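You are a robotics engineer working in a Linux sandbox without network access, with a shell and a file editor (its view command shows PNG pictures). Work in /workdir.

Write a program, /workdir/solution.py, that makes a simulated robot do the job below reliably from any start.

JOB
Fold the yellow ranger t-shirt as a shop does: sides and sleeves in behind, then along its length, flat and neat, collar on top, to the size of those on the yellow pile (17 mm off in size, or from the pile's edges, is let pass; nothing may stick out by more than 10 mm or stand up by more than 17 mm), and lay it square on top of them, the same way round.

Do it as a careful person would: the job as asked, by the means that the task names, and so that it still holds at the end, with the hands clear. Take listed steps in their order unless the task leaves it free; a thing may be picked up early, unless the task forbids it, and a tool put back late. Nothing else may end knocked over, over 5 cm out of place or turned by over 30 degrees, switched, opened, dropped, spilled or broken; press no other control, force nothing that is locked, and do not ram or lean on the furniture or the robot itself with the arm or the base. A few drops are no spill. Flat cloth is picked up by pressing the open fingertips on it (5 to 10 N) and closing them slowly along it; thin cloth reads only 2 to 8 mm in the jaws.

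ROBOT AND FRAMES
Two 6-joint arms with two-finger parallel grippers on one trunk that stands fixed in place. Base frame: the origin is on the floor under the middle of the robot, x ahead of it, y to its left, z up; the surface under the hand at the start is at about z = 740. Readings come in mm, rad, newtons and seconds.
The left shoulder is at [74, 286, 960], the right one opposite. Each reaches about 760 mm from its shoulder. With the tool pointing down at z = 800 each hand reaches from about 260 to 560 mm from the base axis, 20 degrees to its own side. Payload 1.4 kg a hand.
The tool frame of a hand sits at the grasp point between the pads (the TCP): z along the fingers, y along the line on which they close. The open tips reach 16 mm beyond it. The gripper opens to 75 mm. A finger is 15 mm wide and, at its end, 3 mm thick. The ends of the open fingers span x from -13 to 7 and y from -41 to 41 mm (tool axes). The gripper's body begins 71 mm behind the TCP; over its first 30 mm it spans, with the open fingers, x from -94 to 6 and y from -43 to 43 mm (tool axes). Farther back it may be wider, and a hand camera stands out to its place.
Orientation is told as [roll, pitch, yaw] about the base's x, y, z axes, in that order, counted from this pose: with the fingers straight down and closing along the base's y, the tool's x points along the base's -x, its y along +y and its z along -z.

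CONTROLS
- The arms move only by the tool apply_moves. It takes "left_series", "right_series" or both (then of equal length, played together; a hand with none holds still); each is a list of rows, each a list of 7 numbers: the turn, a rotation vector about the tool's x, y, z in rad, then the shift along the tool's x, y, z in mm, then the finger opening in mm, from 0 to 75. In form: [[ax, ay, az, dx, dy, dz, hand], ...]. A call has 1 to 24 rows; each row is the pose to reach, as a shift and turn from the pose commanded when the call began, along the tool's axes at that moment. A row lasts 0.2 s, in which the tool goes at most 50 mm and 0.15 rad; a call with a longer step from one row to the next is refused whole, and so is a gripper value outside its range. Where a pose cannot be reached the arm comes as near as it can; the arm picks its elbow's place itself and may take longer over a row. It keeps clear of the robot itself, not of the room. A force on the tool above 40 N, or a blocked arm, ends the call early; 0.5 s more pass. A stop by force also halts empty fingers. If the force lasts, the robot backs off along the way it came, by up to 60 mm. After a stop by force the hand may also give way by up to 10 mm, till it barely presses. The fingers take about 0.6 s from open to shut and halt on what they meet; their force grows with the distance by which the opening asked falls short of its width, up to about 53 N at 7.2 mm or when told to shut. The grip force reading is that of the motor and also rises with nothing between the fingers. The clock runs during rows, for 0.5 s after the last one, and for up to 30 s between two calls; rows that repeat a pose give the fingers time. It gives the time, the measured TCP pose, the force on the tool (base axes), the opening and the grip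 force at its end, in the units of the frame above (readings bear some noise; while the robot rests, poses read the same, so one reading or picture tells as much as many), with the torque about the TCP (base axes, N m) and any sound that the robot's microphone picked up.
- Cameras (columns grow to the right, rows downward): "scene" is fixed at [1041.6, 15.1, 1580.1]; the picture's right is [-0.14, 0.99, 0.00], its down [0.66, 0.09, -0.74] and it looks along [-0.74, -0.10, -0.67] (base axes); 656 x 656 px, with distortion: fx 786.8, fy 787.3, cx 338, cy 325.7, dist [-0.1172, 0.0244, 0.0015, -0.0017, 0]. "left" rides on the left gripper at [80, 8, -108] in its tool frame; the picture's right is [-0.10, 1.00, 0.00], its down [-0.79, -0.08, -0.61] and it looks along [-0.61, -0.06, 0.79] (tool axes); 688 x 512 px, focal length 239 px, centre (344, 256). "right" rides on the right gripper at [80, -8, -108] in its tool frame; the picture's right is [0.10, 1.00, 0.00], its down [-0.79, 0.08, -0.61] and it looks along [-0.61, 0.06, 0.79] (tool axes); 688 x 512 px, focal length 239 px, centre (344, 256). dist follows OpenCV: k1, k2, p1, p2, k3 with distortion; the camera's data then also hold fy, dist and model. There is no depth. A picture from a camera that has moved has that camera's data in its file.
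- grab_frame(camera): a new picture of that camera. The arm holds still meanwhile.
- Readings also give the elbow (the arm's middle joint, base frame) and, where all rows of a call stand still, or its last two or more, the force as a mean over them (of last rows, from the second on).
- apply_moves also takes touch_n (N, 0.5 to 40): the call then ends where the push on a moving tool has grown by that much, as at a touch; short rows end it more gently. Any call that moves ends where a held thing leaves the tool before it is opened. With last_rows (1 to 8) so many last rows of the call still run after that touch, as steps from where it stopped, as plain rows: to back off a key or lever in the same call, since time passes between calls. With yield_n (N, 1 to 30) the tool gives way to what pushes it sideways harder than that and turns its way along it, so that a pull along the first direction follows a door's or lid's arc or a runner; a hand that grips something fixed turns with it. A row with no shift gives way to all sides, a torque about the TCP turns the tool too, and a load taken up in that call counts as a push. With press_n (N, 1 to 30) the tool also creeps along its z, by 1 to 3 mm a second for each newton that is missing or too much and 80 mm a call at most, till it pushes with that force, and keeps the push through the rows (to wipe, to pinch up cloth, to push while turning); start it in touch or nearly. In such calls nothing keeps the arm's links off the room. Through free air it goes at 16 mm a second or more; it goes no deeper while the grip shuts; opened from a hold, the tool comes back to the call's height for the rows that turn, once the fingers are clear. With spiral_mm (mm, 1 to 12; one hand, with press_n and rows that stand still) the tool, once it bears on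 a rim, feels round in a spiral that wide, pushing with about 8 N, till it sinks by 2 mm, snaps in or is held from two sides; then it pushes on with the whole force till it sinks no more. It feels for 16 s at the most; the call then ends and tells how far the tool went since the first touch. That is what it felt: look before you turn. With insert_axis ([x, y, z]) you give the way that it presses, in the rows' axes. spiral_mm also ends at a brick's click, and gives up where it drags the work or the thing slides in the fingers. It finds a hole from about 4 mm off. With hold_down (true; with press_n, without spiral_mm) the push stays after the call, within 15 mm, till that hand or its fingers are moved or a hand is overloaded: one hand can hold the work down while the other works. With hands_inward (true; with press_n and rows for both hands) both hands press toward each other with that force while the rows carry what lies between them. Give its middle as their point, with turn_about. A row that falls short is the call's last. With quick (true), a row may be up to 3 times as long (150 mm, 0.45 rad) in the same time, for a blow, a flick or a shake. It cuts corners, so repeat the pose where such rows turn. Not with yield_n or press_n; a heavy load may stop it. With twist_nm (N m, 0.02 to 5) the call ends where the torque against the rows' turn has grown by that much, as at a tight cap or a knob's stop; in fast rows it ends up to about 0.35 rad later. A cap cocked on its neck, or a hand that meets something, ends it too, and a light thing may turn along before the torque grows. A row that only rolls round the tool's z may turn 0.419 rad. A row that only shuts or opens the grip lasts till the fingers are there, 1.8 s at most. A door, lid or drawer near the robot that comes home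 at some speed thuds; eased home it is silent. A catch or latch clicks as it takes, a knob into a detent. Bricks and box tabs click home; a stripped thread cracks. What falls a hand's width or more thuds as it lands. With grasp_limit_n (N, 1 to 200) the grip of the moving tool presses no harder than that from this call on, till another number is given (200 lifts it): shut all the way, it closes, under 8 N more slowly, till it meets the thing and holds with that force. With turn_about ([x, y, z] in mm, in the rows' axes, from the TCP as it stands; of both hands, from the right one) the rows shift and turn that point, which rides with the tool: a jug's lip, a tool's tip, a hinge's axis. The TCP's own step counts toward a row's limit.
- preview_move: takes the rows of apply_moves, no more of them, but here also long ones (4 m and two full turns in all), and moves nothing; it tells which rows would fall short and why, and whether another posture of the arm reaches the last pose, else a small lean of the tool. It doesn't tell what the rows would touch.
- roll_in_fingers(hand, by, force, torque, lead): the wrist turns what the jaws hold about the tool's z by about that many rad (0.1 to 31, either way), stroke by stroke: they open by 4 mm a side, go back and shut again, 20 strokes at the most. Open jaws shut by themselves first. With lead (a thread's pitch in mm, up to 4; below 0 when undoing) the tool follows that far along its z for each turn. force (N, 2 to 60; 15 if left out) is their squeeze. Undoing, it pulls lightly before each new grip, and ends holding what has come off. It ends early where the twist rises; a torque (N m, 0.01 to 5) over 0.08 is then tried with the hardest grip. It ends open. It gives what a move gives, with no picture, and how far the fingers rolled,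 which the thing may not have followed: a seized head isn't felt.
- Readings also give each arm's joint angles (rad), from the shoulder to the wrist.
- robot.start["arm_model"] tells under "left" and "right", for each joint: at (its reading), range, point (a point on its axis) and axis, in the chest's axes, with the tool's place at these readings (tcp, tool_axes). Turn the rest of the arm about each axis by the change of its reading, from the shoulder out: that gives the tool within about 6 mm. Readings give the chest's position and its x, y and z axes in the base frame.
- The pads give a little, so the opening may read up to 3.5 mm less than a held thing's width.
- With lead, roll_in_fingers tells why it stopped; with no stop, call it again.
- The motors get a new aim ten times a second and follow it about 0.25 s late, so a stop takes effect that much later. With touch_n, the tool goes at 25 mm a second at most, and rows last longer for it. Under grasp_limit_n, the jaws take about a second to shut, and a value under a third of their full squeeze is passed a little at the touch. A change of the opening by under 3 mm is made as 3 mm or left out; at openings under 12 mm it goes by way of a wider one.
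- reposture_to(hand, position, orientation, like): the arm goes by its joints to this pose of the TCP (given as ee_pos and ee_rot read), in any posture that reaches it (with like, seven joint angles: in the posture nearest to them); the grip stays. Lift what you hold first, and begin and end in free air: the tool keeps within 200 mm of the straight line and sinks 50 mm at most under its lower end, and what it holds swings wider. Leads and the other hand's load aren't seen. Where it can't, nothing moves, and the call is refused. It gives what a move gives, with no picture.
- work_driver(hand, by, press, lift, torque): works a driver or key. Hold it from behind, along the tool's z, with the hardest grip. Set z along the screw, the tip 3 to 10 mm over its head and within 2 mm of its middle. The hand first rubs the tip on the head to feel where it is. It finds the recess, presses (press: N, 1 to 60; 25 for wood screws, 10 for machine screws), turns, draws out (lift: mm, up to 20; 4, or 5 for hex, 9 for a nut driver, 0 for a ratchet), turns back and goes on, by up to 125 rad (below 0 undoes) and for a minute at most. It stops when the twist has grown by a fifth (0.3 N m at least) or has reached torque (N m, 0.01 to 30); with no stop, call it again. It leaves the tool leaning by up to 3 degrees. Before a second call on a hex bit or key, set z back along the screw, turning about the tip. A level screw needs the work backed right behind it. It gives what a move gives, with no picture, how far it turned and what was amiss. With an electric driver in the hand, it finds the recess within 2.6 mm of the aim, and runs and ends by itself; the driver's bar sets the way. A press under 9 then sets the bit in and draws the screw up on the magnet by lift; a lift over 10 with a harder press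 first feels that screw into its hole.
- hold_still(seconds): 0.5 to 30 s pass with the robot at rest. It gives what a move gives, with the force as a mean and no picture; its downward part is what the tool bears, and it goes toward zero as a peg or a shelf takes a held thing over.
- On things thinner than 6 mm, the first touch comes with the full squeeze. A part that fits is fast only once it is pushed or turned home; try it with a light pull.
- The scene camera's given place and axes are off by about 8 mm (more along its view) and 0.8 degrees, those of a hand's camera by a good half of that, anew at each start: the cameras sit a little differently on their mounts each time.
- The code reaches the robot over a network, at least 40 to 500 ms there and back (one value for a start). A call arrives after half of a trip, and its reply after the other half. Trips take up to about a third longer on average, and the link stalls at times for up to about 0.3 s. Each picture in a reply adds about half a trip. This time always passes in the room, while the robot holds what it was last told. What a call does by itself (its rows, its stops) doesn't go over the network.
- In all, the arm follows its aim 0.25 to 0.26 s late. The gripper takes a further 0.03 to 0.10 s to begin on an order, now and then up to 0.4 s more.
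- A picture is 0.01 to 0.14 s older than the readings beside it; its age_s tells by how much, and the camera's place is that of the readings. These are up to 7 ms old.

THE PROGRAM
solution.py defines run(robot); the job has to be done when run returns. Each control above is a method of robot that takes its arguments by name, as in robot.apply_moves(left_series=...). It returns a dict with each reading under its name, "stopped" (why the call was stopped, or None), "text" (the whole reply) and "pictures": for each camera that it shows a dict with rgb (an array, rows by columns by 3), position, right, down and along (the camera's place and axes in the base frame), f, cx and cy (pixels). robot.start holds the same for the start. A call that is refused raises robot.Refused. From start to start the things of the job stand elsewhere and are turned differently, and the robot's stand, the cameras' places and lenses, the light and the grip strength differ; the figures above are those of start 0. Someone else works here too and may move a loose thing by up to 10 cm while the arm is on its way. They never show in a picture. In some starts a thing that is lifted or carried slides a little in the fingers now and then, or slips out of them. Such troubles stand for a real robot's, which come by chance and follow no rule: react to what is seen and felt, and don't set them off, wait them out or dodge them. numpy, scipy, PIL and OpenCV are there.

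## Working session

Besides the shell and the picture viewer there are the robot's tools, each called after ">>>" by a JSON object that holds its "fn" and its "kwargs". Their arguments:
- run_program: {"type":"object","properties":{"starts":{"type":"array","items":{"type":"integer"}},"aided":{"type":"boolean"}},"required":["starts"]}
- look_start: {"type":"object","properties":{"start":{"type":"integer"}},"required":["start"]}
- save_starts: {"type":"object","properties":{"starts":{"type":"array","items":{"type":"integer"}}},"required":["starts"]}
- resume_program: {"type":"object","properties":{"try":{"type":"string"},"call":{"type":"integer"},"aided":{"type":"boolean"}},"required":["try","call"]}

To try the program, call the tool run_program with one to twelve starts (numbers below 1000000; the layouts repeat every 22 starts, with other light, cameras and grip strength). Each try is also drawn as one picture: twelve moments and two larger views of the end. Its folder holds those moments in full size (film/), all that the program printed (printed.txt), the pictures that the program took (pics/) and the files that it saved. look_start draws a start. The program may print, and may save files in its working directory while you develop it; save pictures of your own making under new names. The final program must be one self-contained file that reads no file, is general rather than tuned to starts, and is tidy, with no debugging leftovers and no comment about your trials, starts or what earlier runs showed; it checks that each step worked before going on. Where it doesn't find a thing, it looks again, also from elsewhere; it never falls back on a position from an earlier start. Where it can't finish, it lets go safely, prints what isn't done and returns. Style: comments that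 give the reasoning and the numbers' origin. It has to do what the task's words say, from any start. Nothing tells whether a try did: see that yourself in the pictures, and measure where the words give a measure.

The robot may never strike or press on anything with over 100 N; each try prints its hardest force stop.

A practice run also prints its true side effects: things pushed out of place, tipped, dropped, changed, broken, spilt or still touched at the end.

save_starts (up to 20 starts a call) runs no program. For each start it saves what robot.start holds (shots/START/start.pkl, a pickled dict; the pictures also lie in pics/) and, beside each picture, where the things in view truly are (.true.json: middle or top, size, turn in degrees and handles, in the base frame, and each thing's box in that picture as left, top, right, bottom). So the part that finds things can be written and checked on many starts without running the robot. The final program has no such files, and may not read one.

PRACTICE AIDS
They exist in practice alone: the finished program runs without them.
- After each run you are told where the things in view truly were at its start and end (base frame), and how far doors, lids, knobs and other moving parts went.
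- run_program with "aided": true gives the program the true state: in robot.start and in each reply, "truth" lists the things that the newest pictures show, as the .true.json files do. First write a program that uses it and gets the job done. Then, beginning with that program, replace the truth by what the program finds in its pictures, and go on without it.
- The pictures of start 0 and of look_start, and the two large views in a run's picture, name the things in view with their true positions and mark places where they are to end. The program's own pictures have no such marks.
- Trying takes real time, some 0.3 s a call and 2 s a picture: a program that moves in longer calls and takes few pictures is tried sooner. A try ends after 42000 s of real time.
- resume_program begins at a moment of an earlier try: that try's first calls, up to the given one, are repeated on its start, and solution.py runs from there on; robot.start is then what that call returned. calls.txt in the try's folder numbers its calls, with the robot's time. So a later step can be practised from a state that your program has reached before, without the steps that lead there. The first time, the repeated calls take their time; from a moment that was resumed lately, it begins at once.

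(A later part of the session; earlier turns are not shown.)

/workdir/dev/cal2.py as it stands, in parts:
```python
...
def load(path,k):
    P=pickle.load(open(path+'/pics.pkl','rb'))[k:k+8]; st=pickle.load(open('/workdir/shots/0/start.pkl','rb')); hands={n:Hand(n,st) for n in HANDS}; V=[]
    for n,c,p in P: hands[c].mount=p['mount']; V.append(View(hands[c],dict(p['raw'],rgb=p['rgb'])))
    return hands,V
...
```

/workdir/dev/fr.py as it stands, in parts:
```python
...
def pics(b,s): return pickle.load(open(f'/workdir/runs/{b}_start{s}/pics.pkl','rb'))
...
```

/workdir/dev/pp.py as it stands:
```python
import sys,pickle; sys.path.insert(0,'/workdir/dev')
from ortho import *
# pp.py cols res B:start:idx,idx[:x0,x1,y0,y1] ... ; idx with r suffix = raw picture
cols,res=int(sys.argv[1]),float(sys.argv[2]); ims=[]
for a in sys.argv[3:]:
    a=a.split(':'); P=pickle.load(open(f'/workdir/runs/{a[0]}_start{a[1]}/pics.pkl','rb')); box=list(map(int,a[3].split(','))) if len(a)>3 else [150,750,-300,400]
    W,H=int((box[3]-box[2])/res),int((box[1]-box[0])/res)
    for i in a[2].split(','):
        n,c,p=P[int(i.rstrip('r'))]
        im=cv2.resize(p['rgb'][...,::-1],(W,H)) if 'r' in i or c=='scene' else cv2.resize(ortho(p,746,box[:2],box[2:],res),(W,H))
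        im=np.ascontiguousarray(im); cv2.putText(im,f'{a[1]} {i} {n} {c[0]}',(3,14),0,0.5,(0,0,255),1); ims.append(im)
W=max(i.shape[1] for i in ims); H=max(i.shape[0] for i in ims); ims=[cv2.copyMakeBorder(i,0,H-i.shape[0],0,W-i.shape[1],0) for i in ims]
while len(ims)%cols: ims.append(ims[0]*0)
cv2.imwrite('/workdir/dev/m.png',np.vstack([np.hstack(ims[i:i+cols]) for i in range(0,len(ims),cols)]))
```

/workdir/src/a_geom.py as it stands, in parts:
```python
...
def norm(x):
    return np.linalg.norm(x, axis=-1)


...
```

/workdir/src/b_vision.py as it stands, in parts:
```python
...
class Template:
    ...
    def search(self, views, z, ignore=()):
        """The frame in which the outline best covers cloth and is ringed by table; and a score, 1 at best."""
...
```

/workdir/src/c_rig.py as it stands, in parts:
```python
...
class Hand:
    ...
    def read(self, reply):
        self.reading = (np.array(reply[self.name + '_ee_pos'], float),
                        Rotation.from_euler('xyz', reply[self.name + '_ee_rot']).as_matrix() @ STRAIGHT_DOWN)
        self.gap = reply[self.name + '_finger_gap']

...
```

```bash
cd /workdir && sed -n '/STATE lay_on_pile/,/STATE put_pile/p' runs/057_start6814/log.txt | cut -c1-200; python3 dev/pp.py 3 0.6 057:6814:26r,27r,28r,29r,30r,31r:300,620,-200,220
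```

```text
189.9 w2592 STATE lay_on_pile
191.9 w2593 grip_side/jump | r 513,-63,808 e -2,-3,-5 F -8,-3,-2 g 75.0  
193.2 w2595 grip_side/pinch | r 520,-52,767 e 7,-3,8 F 3,0,3 g 55.0  
194.0 w2607 grip_side/pinch | r 511,-50,749 e 3,-2,3 F 2,0,1 g 55.0  
195.2 w2642 grip_side/pinch | r 511,-50,744 e 4,-2,-2 F 1,1,1 g 55.0  
197.9 w2742 grip_side/pinch | r 516,-16,741 e 11,4,-4 F 1,-2,7 g 8.1  
198.9 w2779 grip_side/pinch | r 509,-16,746 e 1,0,-36 F 3,1,0 g 8.1  
198.9 w2779 PINCH right op 55 gap 8.1
200.5 w2835 lay_on_pile/grip_side | r 507,-23,771 e -4,3,-12 F 8,3,-3 g 7.8  
201.3 w2867 grip_side/jump | r 508,-27,770 e -3,-1,-13 F 4,4,-3 g 7.8  
202.4 w2903 lay_on_pile/grip_side | r 515,-25,760 e 4,1,5 F 2,1,2 g 7.8  
202.4 w2903 SIDE r 7.8
203.8 w2955 grip_side/jump | l 487,148,813 e -6,0,0 F -4,0,-1 g 75.0  
205.0 w3001 grip_side/pinch | l 499,141,768 e 5,3,9 F 1,1,2 g 55.0  
205.8 w3031 grip_side/pinch | l 494,137,755 e 5,2,10 F 1,1,2 g 55.0  
207.3 w3081 grip_side/pinch | l 495,138,747 e 5,3,1 F 6,-2,2 g 55.0  
209.9 w3185 grip_side/pinch | l 502,107,747 e 10,-1,1 F 2,2,8 g 6.9  
210.9 w3223 grip_side/pinch | l 497,104,751 e 5,0,-30 F 10,-1,-2 g 6.7  
210.9 w3223 PINCH left op 55 gap 6.7
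212.7 w3294 lay_on_pile/grip_side | l 494,113,772 e -2,-1,-11 F 6,-1,-2 g 6.6  
213.6 w3326 grip_side/jump | l 494,114,774 e -2,0,-9 F 4,-2,-2 g 6.6  
214.6 w3366 lay_on_pile/grip_side | l 500,113,760 e 4,-1,5 F 1,0,3 g 6.7  
214.6 w3366 SIDE l 6.7
220.2 w3550 lay_on_pile/carry | r 327,-389,978 e 0,3,-1 F 1,0,0 g 7.8 | l 327,-238,982 e -2,1,3 F -2,5,-2 g 6.7  
221.4 w3584 lay_on_pile/carry | r 327,-389,978 e 0,3,-1 F -1,3,-1 g 7.8 | l 327,-238,982 e -2,1,3 F -2,4,-1 g 6.7  
221.4 w3589 TRUE hang top 1011.0 c [310,-316,943] own [[350,-270,984],[349,-381,987],[330,-291,955],[341,-381,989]] neck [386,-305,955] hd -1.8 sides [132,183,122,193] cor [[380,-405],[384,-222],[262,
221.4 w3589 held 6.7 7.8
224.2 w3700 insist/lay_on_pile | r 409,-392,833 e -6,2,0 F -3,2,1 g 7.8 | l 411,-241,835 e -7,-1,2 F -6,6,2 g 6.7  
225.5 w3757 insist/lay_on_pile | r 428,-394,813 e -5,1,1 F -4,3,1 g 7.8 | l 430,-245,824 e -6,-6,13 F -4,3,3 g 6.7  
225.5 w3757 AT [-1. -5.] [-1. -0.] 22 11
226.3 w3792 insist/lay_on_pile | r 428,-394,813 e -5,1,1 F -3,2,2 g 7.8 | l 430,-245,825 e -6,-6,7 F -4,2,2 g 6.7  
227.5 w3836 lay_on_pile/let_go_sides | r 428,-384,816 e -2,0,-6 F 3,-3,-1 g 38.1 | l 431,-251,833 e -1,-1,5 F -3,5,1 g 38.1  
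229.2 w3883 lay_on_pile/let_go_sides | r 427,-444,873 e -1,6,-9 F 2,0,-3 g 37.9 | l 430,-184,868 e -3,1,-20 F -2,0,-2 g 38.1  
229.2 w3883 STATE pat_flat
230.8 w3885 park/jump | l 305,430,1008 e 5,0,-2 F 2,-1,-1 g 38.1  
232.4 w3886 placed/jump | r 339,-260,1039 e 3,1,-3 F 4,2,3 g 37.9  
233.6 w3888 pat_flat/placed | r 339,-260,1039 e 3,1,-3 F 3,1,1 g 75.0  
233.6 w3889 TRUE one top 844.0 c [386,-318,815] own [[450,-276,822],[453,-384,813],[418,-293,808],[445,-383,819]] neck [475,-307,804] hd 2.2 sides [193,162,202,195] cor [[299,-420],[491,-400],[484,-23
233.6 w3889 REL nose [ 4. -3.] neck [189.   5.] turn -0.8 size 197 179 top 844.0
235.1 w3890 pat_flat/placed | r 265,-271,1042 e 3,1,-1 F 4,0,4 g 75.0  
236.8 w3893 pat_flat/jump | r 445,-376,860 e -3,-2,-2 F -3,1,-1 g 75.0  
242.2 w4000 insist/pat_flat | r 299,-371,846 e -5,-1,-6 F -1,0,-3 g 50.0  
247.7 w4072 insist/pat_flat | r 450,-263,843 e 0,2,0 F -7,0,-1 g 50.0  
249.1 w4097 insist/pat_flat | r 447,-263,839 e -3,1,-13 F 0,2,-3 g 50.0  
250.3 w4101 placed/jump | r 339,-260,1046 e 3,2,3 F 2,1,4 g 50.0  
251.6 w4101 pat_flat/placed | r 337,-261,1042 e 1,1,0 F -1,-1,0 g 75.0  
251.6 w4103 TRUE pat top 837.0 c [386,-318,814] own [[449,-275,820],[453,-384,813],[418,-293,808],[445,-383,819]] neck [475,-307,804] hd 1.9 sides [202,160,204,196] cor [[291,-422],[492,-400],[484,-24
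251.6 w4103 REL nose [-1. -4.] neck [189.   5.] turn -1.1 size 203 178 top 837.0
253.1 w4104 pat_flat/placed | r 266,-271,1040 e 4,1,-2 F 3,0,4 g 75.0  
254.6 w4106 find_pile/jump | r 348,-309,1055 e 2,-2,-1 F -4,0,-5 g 75.0  
254.6 w4107 pile search (392,-316 -174.0) 0.7989869117736816 [ 388.15196078 -295.77941176]
254.6 w4107 pile (277,-327 4.3) 218 x 199 [113.  23.]
254.6 w4107 STATE put_pile_back
```

View /workdir/dev/m.png

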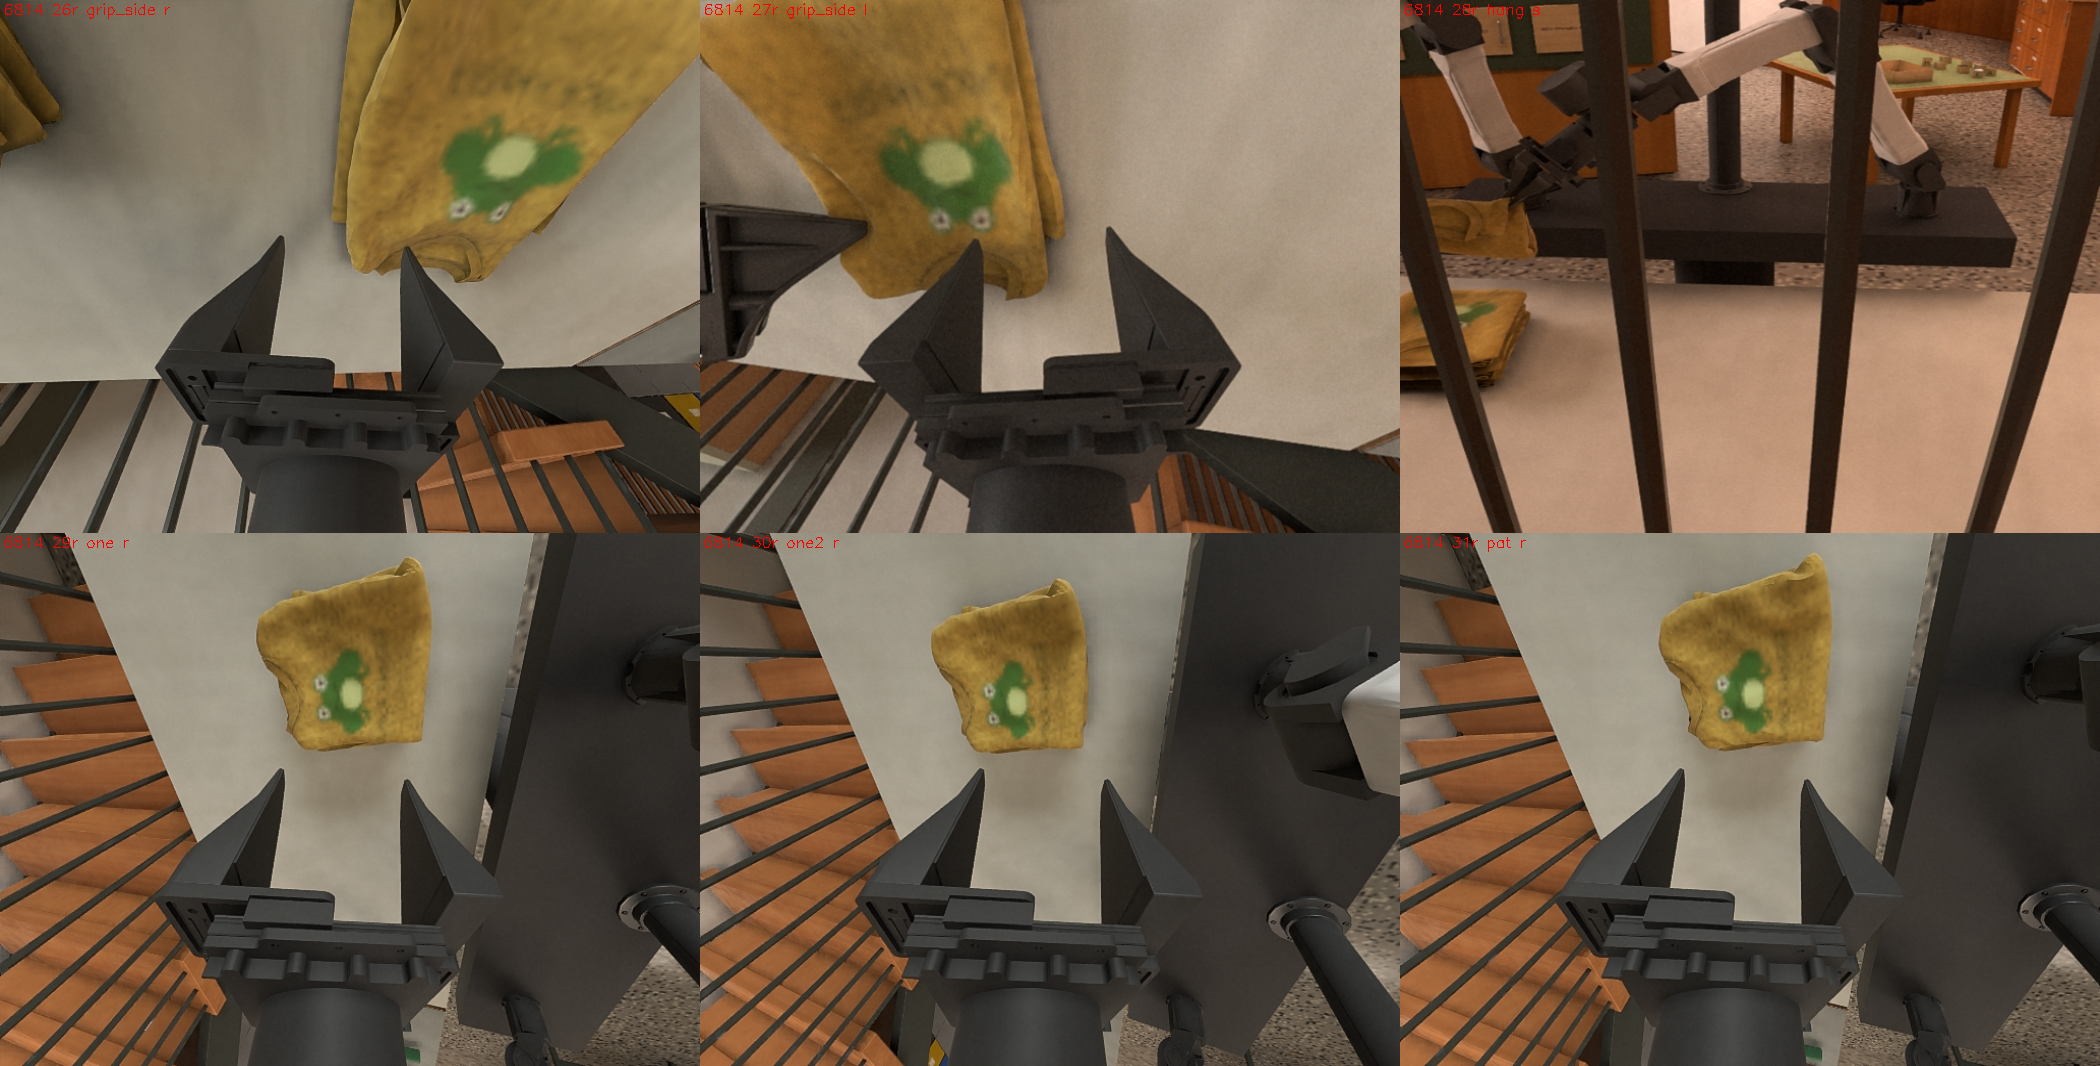

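```bash
cd /workdir && cat > /tmp/c2.py <<'E'
import glob,re,pickle,numpy as np
from numpy import array
R=[]
for d in sorted(glob.glob('/workdir/runs/04[567]_start*')+glob.glob('/workdir/runs/05[67]_start*')):
    try: T=open(d+'/log.txt').read(); i=T.index('after S'); P=pickle.load(open(d+'/pics.pkl','rb'))
    except: continue
    t=[t for t in P[0][2]['truth'] if 'ranger' in t['name']][0]; h=np.array(t['own_corners'])[:2,:2]; o=h.mean(0); u=np.array(t['neck'][:2])-o; u/=np.linalg.norm(u); v=np.array([-u[1],u[0]])
    m=re.search(r' side (-?1) (.*)',T); side=int(m[1]); G=eval(m[2]); c=re.search(r'first \[ *(\d+)\. +(\d+)\.\] .* OUT (\d+)',T[i:]); L=T[:i].split('\n'); pin={}
    for k,s in enumerate(L):
        mm=re.search(r'PINCH (\w+) op (\d+) gap (\S+)',s)
        if mm:
            q=[np.array(eval(re.search(r'\| [lr] (\S+) e',L[k-j])[1]))[:2]-o for j in(3,2)]; pin[mm[1][0]]=(q[0]@v*side,q[1]@v*side,q[1]@u,float(mm[3]),int(mm[2]))
    he,co=('r','l')[::side]; rel=[l for l in L if 'lay_face_down' in l and '|' in l]
    R.append((side,int(c[1]),'%s L%2d s%2d crease %s %s out %2s | hem b %3d>%3d a%3d g%.1f op%d %s | col b %3d>%3d a%3d g%.1f op%d %s'%(d[-13:],int(d[-4:])%22,side,c[1],c[2],c[3],*pin[he],G[0][1].astype(int),*pin[co],G[1][1].astype(int))))
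for r in sorted(R): print(r[2])
E
python3 /tmp/c2.py
```

```text
Traceback (most recent call last):
  File "/tmp/c2.py", line 12, in <module>
    q=[np.array(eval(re.search(r'\| [lr] (\S+) e',L[k-j])[1]))[:2]-o for j in(3,2)]; pin[mm[1][0]]=(q[0]@v*side,q[1]@v*side,q[1]@u,float(mm[3]),int(mm[2]))
                     ~~~~~~~~~~~~~~~~~~~~~~~~~~~~~~~~~~~~^^^
TypeError: 'NoneType' object is not subscriptable
```

```bash
cd /workdir && sed -i "s/pin={}/pin={}; L=[l for l in L if '|' in l or 'PINCH' in l]/" /tmp/c2.py && python3 /tmp/c2.py
```

```text
045_start5682 L 6 s-1 crease 89 86 out 10 | hem b  99>102 a 40 g3.1 op46 [  2 -20  -1] | col b  94> 92 a385 g4.3 op46 [ 2 12  0]
056_start6587 L 9 s-1 crease 89 78 out 14 | hem b 100>101 a 45 g3.4 op46 [-16  -4   1] | col b  93> 87 a411 g4.4 op46 [-16  27  -8]
057_start6603 L 3 s-1 crease 91 83 out  8 | hem b 101>102 a 44 g3.5 op46 [ -8 -16   2] | col b 100> 96 a405 g3.8 op46 [-8 24 -3]
057_start6722 L12 s-1 crease 92 82 out  9 | hem b  99>101 a 40 g3.4 op46 [ -4 -16   1] | col b  98> 88 a405 g2.9 op46 [-4 36 -2]
057_start6628 L 6 s-1 crease 93 87 out  9 | hem b  99>102 a 40 g3.7 op46 [  2 -20  -1] | col b  98> 98 a402 g4.1 op46 [ 2 16  0]
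045_start5737 L17 s-1 crease 94 77 out  9 | hem b  99>102 a 45 g3.9 op46 [ -4 -12   1] | col b  95> 91 a392 g3.5 op46 [-4 24 -2]
046_start5864 L12 s-1 crease 94 83 out  9 | hem b  98> 98 a 41 g3.6 op46 [ -4 -16   1] | col b  97> 90 a390 g3.8 op46 [-4 32 -2]
046_start6005 L21 s-1 crease 94 84 out 15 | hem b  99>102 a 62 g3.6 op46 [  3 -20  -1] | col b  96> 90 a388 g3.2 op46 [ 3 24  1]
057_start6683 L17 s-1 crease 94 86 out 24 | hem b 103>104 a 44 g3.4 op46 [ -4 -12   1] | col b 100> 95 a407 g3.8 op46 [-4 28 -2]
045_start5679 L 3 s-1 crease 95 83 out 11 | hem b 101>104 a 42 g3.6 op46 [ -8 -16   2] | col b 103> 99 a386 g4.0 op46 [-8 20 -3]
045_start5707 L 9 s-1 crease 95 89 out 12 | hem b  99>101 a 45 g3.7 op46 [-16  -4   1] | col b  96> 93 a390 g4.4 op46 [-16  23  -7]
046_start5813 L 5 s-1 crease 95 84 out 10 | hem b  99>103 a 41 g3.7 op46 [-12 -16   3] | col b 100> 95 a384 g3.1 op46 [-12  16  -3]
045_start5708 L10 s-1 crease 98 82 out  8 | hem b  96>100 a 45 g3.7 op46 [-10  20  -3] | col b  91> 88 a391 g3.9 op46 [-10  28  -5]
057_start6654 L10 s-1 crease 98 77 out 10 | hem b 100>108 a 46 g3.9 op46 [-10  24  -4] | col b  91> 87 a411 g3.4 op46 [-10  35  -6]
057_start6775 L21 s-1 crease 98 80 out 17 | hem b 100>102 a 62 g4.1 op46 [  3 -20  -1] | col b  94> 88 a409 g3.6 op46 [ 3 28  2]
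046_start5959 L19 s-1 crease 102 77 out 28 | hem b 104>105 a 45 g4.2 op46 [-5  8 -1] | col b  98> 94 a367 g3.8 op46 [-5 32 -3]
056_start6289 L19 s-1 crease 103 88 out  5 | hem b 107>111 a 47 g3.9 op46 [-5  8 -1] | col b  97> 91 a406 g3.9 op46 [-5 40 -3]
045_start5714 L16 s 1 crease 59 71 out 44 | hem b 105>109 a 66 g4.7 op49 [40 12 10] | col b  98> 95 a390 g4.7 op46 [10 20  4]
057_start6814 L16 s 1 crease 73 75 out  9 | hem b  99>103 a 67 g3.4 op49 [40 12 10] | col b  96> 93 a411 g4.2 op46 [10 24  4]
056_start6490 L 0 s 1 crease 75 82 out 20 | hem b  99>100 a 69 g3.8 op46 [  6 -20  -2] | col b 104> 96 a415 g4.6 op46 [ 6 36  4]
056_start6400 L20 s 1 crease 81 76 out 14 | hem b  94> 94 a 39 g3.4 op46 [26 -7 -3] | col b  87> 77 a400 g4.9 op46 [26 36 17]
047_start6026 L20 s 1 crease 82 78 out 12 | hem b  94> 95 a 38 g3.7 op46 [25 -7 -3] | col b  88> 81 a381 g4.1 op46 [25 33 15]
056_start6312 L20 s 1 crease 82 83 out 13 | hem b  93> 94 a 37 g3.0 op46 [26 -7 -3] | col b  89> 81 a398 g4.0 op46 [26 36 17]
047_start6021 L15 s 1 crease 83 85 out 11 | hem b  98>100 a 69 g4.0 op46 [  3 -20  -1] | col b  96> 90 a371 g3.4 op46 [ 3 32  1]
057_start6862 L20 s 1 crease 83 84 out  9 | hem b  94> 95 a 39 g4.0 op46 [26 -7 -3] | col b  90> 81 a399 g4.0 op46 [26 36 17]
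046_start5742 L 0 s 1 crease 84 86 out 10 | hem b  99>100 a 68 g3.1 op46 [  6 -20  -2] | col b 106> 97 a394 g4.8 op46 [ 6 32  3]
046_start5933 L15 s 1 crease 84 85 out 15 | hem b  99>100 a 72 g4.4 op46 [  3 -20  -1] | col b  97> 90 a374 g3.5 op46 [ 3 32  2]
056_start6461 L15 s 1 crease 85 88 out 18 | hem b  98>100 a 71 g4.1 op46 [  3 -20  -1] | col b  95> 87 a407 g3.9 op46 [ 3 40  2]
045_start5702 L 4 s 1 crease 86 87 out 11 | hem b 101>104 a 51 g2.9 op46 [  1 -20   0] | col b  98> 92 a389 g4.9 op46 [ 1 28  1]
047_start6019 L13 s 1 crease 86 85 out  8 | hem b 100>103 a 42 g3.7 op46 [11  0  0] | col b  98> 94 a388 g3.9 op46 [11 24  5]
046_start5982 L20 s 1 crease 87 90 out 12 | hem b  94> 95 a 37 g4.8 op46 [25 -7 -3] | col b  90> 80 a378 g3.8 op46 [25 33 15]
047_start6058 L 8 s 1 crease 87 81 out 10 | hem b  99>103 a 45 g3.8 op46 [7 0 0] | col b  94> 90 a412 g3.4 op46 [ 7 28  4]
056_start6371 L13 s 1 crease 87 89 out  7 | hem b 100>100 a 44 g4.0 op46 [11  0  0] | col b  97> 93 a410 g3.2 op46 [11 27  5]
045_start5728 L 8 s 1 crease 88 83 out  9 | hem b 100>104 a 45 g3.8 op46 [7 0 0] | col b  95> 92 a390 g5.0 op46 [ 7 24  3]
045_start5733 L13 s 1 crease 88 83 out 10 | hem b  99>102 a 44 g3.8 op46 [11  0  0] | col b  95> 92 a387 g4.2 op46 [11 24  5]
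046_start5765 L 1 s 1 crease 89 86 out 15 | hem b  96>100 a 43 g4.3 op46 [12  0  0] | col b  96> 85 a395 g3.2 op46 [12 31  7]
047_start6029 L 1 s 1 crease 89 88 out 11 | hem b  95> 98 a 45 g4.0 op46 [12  0  0] | col b  94> 86 a410 g4.0 op46 [12 35  7]
047_start6063 L13 s 1 crease 89 88 out  9 | hem b 100>103 a 45 g3.7 op46 [11  0  0] | col b  97> 93 a407 g4.1 op46 [11 27  5]
047_start6064 L14 s 1 crease 89 84 out  6 | hem b 103>108 a 45 g3.8 op46 [11 16  3] | col b  93> 88 a415 g4.2 op46 [11 35  7]
057_start6746 L14 s 1 crease 89 85 out  9 | hem b 103>106 a 46 g3.8 op46 [11 16  3] | col b  95> 90 a412 g4.0 op46 [11 35  7]
056_start6513 L 1 s 1 crease 90 88 out  8 | hem b 100>102 a 43 g3.6 op46 [12  0  0] | col b  97> 89 a411 g4.2 op46 [12 35  7]
047_start6061 L11 s 1 crease 91 86 out  9 | hem b  98>100 a 43 g3.6 op46 [16  8  2] | col b  94> 90 a412 g3.8 op46 [16 31  9]
045_start5678 L 2 s 1 crease 92 86 out  9 | hem b 100>102 a 52 g3.8 op46 [ -6 -20   2] | col b  97> 92 a389 g5.0 op46 [-6 20 -2]
045_start5738 L18 s 1 crease 92 85 out 11 | hem b  98>100 a 42 g3.8 op46 [ 16 -15  -4] | col b  94> 91 a387 g4.3 op46 [16 12  3]
046_start5887 L13 s 1 crease 92 84 out  8 | hem b 100>102 a 43 g3.6 op46 [11  0  0] | col b  97> 94 a389 g3.9 op46 [11 24  5]
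047_start6030 L 2 s 1 crease 92 90 out  8 | hem b 102>104 a 51 g4.0 op46 [ -6 -20   2] | col b  99> 95 a407 g4.4 op46 [-6 24 -2]
047_start6046 L18 s 1 crease 92 90 out  9 | hem b  96> 97 a 39 g3.8 op46 [ 17 -15  -5] | col b  96> 94 a399 g4.2 op46 [17 15  5]
056_start6145 L 7 s 1 crease 92 89 out 11 | hem b  98>100 a 44 g3.6 op46 [15  0  0] | col b  96> 87 a407 g3.8 op46 [15 39 10]
056_start6479 L11 s 1 crease 92 80 out 33 | hem b  98>100 a 45 g3.8 op46 [15  8  2] | col b  91> 85 a413 g3.8 op46 [15 31  8]
056_start6574 L18 s 1 crease 92 87 out 15 | hem b  97> 98 a 42 g3.8 op46 [ 17 -15  -5] | col b  98> 96 a402 g4.3 op46 [17 15  5]
045_start5687 L11 s 1 crease 93 89 out 11 | hem b  98>100 a 44 g2.7 op46 [16  8  2] | col b  96> 92 a392 g3.8 op46 [16 27  8]
056_start6343 L 7 s 1 crease 93 89 out 15 | hem b  98>100 a 43 g3.4 op46 [15  0  0] | col b  98> 86 a408 g4.3 op46 [15 39 10]
057_start6778 L 2 s 1 crease 93 87 out 11 | hem b 101>104 a 51 g4.0 op46 [ -6 -20   2] | col b  98> 92 a406 g5.0 op46 [-6 24 -2]
046_start5788 L 2 s 1 crease 94 84 out  9 | hem b 100>102 a 50 g3.8 op46 [ -6 -20   2] | col b  96> 93 a387 g4.1 op46 [-6 20 -2]
046_start5837 L 7 s 1 crease 94 91 out 12 | hem b  98>101 a 44 g3.8 op46 [15  0  0] | col b  96> 88 a374 g3.1 op46 [15 31  8]
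057_start6820 L 0 s 1 crease 94 85 out  9 | hem b 100>101 a 62 g3.6 op46 [  5 -20  -2] | col b  97> 88 a408 g4.0 op46 [ 5 36  3]
046_start5910 L14 s 1 crease 95 90 out 18 | hem b 104>108 a 45 g3.9 op46 [11 16  3] | col b  98> 94 a394 g4.2 op46 [11 31  6]
047_start6041 L13 s 1 crease 95 92 out  8 | hem b 101>102 a 42 g3.7 op46 [11  0  0] | col b  97> 94 a411 g3.4 op46 [11 27  5]
047_start6013 L 7 s 1 crease 96 92 out 12 | hem b  98> 99 a 40 g3.6 op46 [15  0  0] | col b  96> 90 a371 g4.3 op46 [15 31  8]
```

```bash
cd /workdir; ls; ls src dev; wc -l src/*.py; cat final.sh build.sh
```

```text
build.sh
callno.sh
dev
final.sh
pics
res.sh
runs
shots
solution.py
src
start0
dev:
S.py
all2_left.png
all2_right.png
all_left.png
all_right.png
all_scene.png
ba.py
back.py
both.sh
cal.pkl
cal2.py
cal3.py
cal4.py
cal5.py
cal6.py
cal7.py
cor.py
cor2.py
crop.py
d_job_020.py
dock.py
e.py
ed.py
exp1.py
exp2.py
exp3.py
exp4.py
exp5.py
exp5a.py
exp6.py
fake.py
far.py
fr.py
fro.py
fro2.py
glob1.py
glob2.py
glob3.py
gs.py
held.py
hem.py
hm.py
hm2.py
hov.py
hp.py
hw.py
kin.py
last.py
lat.py
lay.py
ld.py
len.py
lg.sh
lib0.py
lib1.py
load.py
low.py
low2.py
low3.py
m.png
m1.png
m2.png
m3.png
mont.py
off.py
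ortho.py
plan.py
pp.py
q.sh
r.py
reach2.py
reach3.py
reach4.py
replay.py
s.py
sc.py
seq.py
sh.py
sides.py
slv.py
sp.py
src_err.py
st.py
stage.py
stiff.py
sum.sh
sv.py
t1.py
t2.py
t3.py
t4.py
t5.py
t6.py
t7.py
t8.py
tab.py
tab2.py
tab3.py
te.py
tr.sh
two.py
v.py
vis.py
xs.py

src:
a_geom.py
b_vision.py
b_vision_056.py
c_rig.py
c_rig_043.py
c_rig_047.py
c_rig_056.py
d_job.py
d_job_024.py
d_job_026.py
d_job_027.py
d_job_028.py
d_job_032.py
d_job_035.py
d_job_037.py
d_job_038.py
d_job_040.py
d_job_041.py
d_job_043.py
d_job_044.py
d_job_045.py
d_job_046.py
d_job_047.py
d_job_048.py
d_job_056.py
dev.py
final_048.py
head.py
hybrid.py
lab.py
look_test.py
prev_test.py
push_test.py
stiff_test.py
   175 src/a_geom.py
   270 src/b_vision.py
   268 src/b_vision_056.py
   288 src/c_rig.py
   291 src/c_rig_043.py
   264 src/c_rig_047.py
   287 src/c_rig_056.py
   675 src/d_job.py
   387 src/d_job_024.py
   412 src/d_job_026.py
   458 src/d_job_027.py
   452 src/d_job_028.py
   452 src/d_job_032.py
   458 src/d_job_035.py
   446 src/d_job_037.py
   447 src/d_job_038.py
   459 src/d_job_040.py
   474 src/d_job_041.py
   466 src/d_job_043.py
   585 src/d_job_044.py
   592 src/d_job_045.py
   611 src/d_job_046.py
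   616 src/d_job_047.py
   635 src/d_job_048.py
   664 src/d_job_056.py
   106 src/dev.py
  1329 src/final_048.py
     9 src/head.py
    96 src/hybrid.py
    43 src/lab.py
    16 src/look_test.py
    14 src/prev_test.py
   458 src/push_test.py
   454 src/stiff_test.py
 13657 total
# final.sh : the finished program, without development lines
cd /workdir; cat src/head.py src/a_geom.py src/b_vision.py src/c_rig.py src/d_job.py | grep -v '#dev$' | cat -s > /tmp/final_raw.py
python3 - <<'PY'
import re
s=open('/tmp/final_raw.py').read()
s=re.sub(r'\n\n+(?=(def |class |# -----))','\n\n\n',s)
s=re.sub(r'(# -----[^\n]*\n(?:#[^\n]*\n)*)\n\n',r'\1\n',s)
# two blank lines between the end of a definition and constants that follow it
s=re.sub(r'(\n    [^\n]*\n)\n(?=[A-Z#])',r'\1\n\n',s)
open('/workdir/solution.py','w').write(s.rstrip()+'\n')
PY
# build.sh main.py : development build
cd /workdir; cat src/a_geom.py src/b_vision.py src/c_rig.py src/dev.py "$@" > solution.py
```

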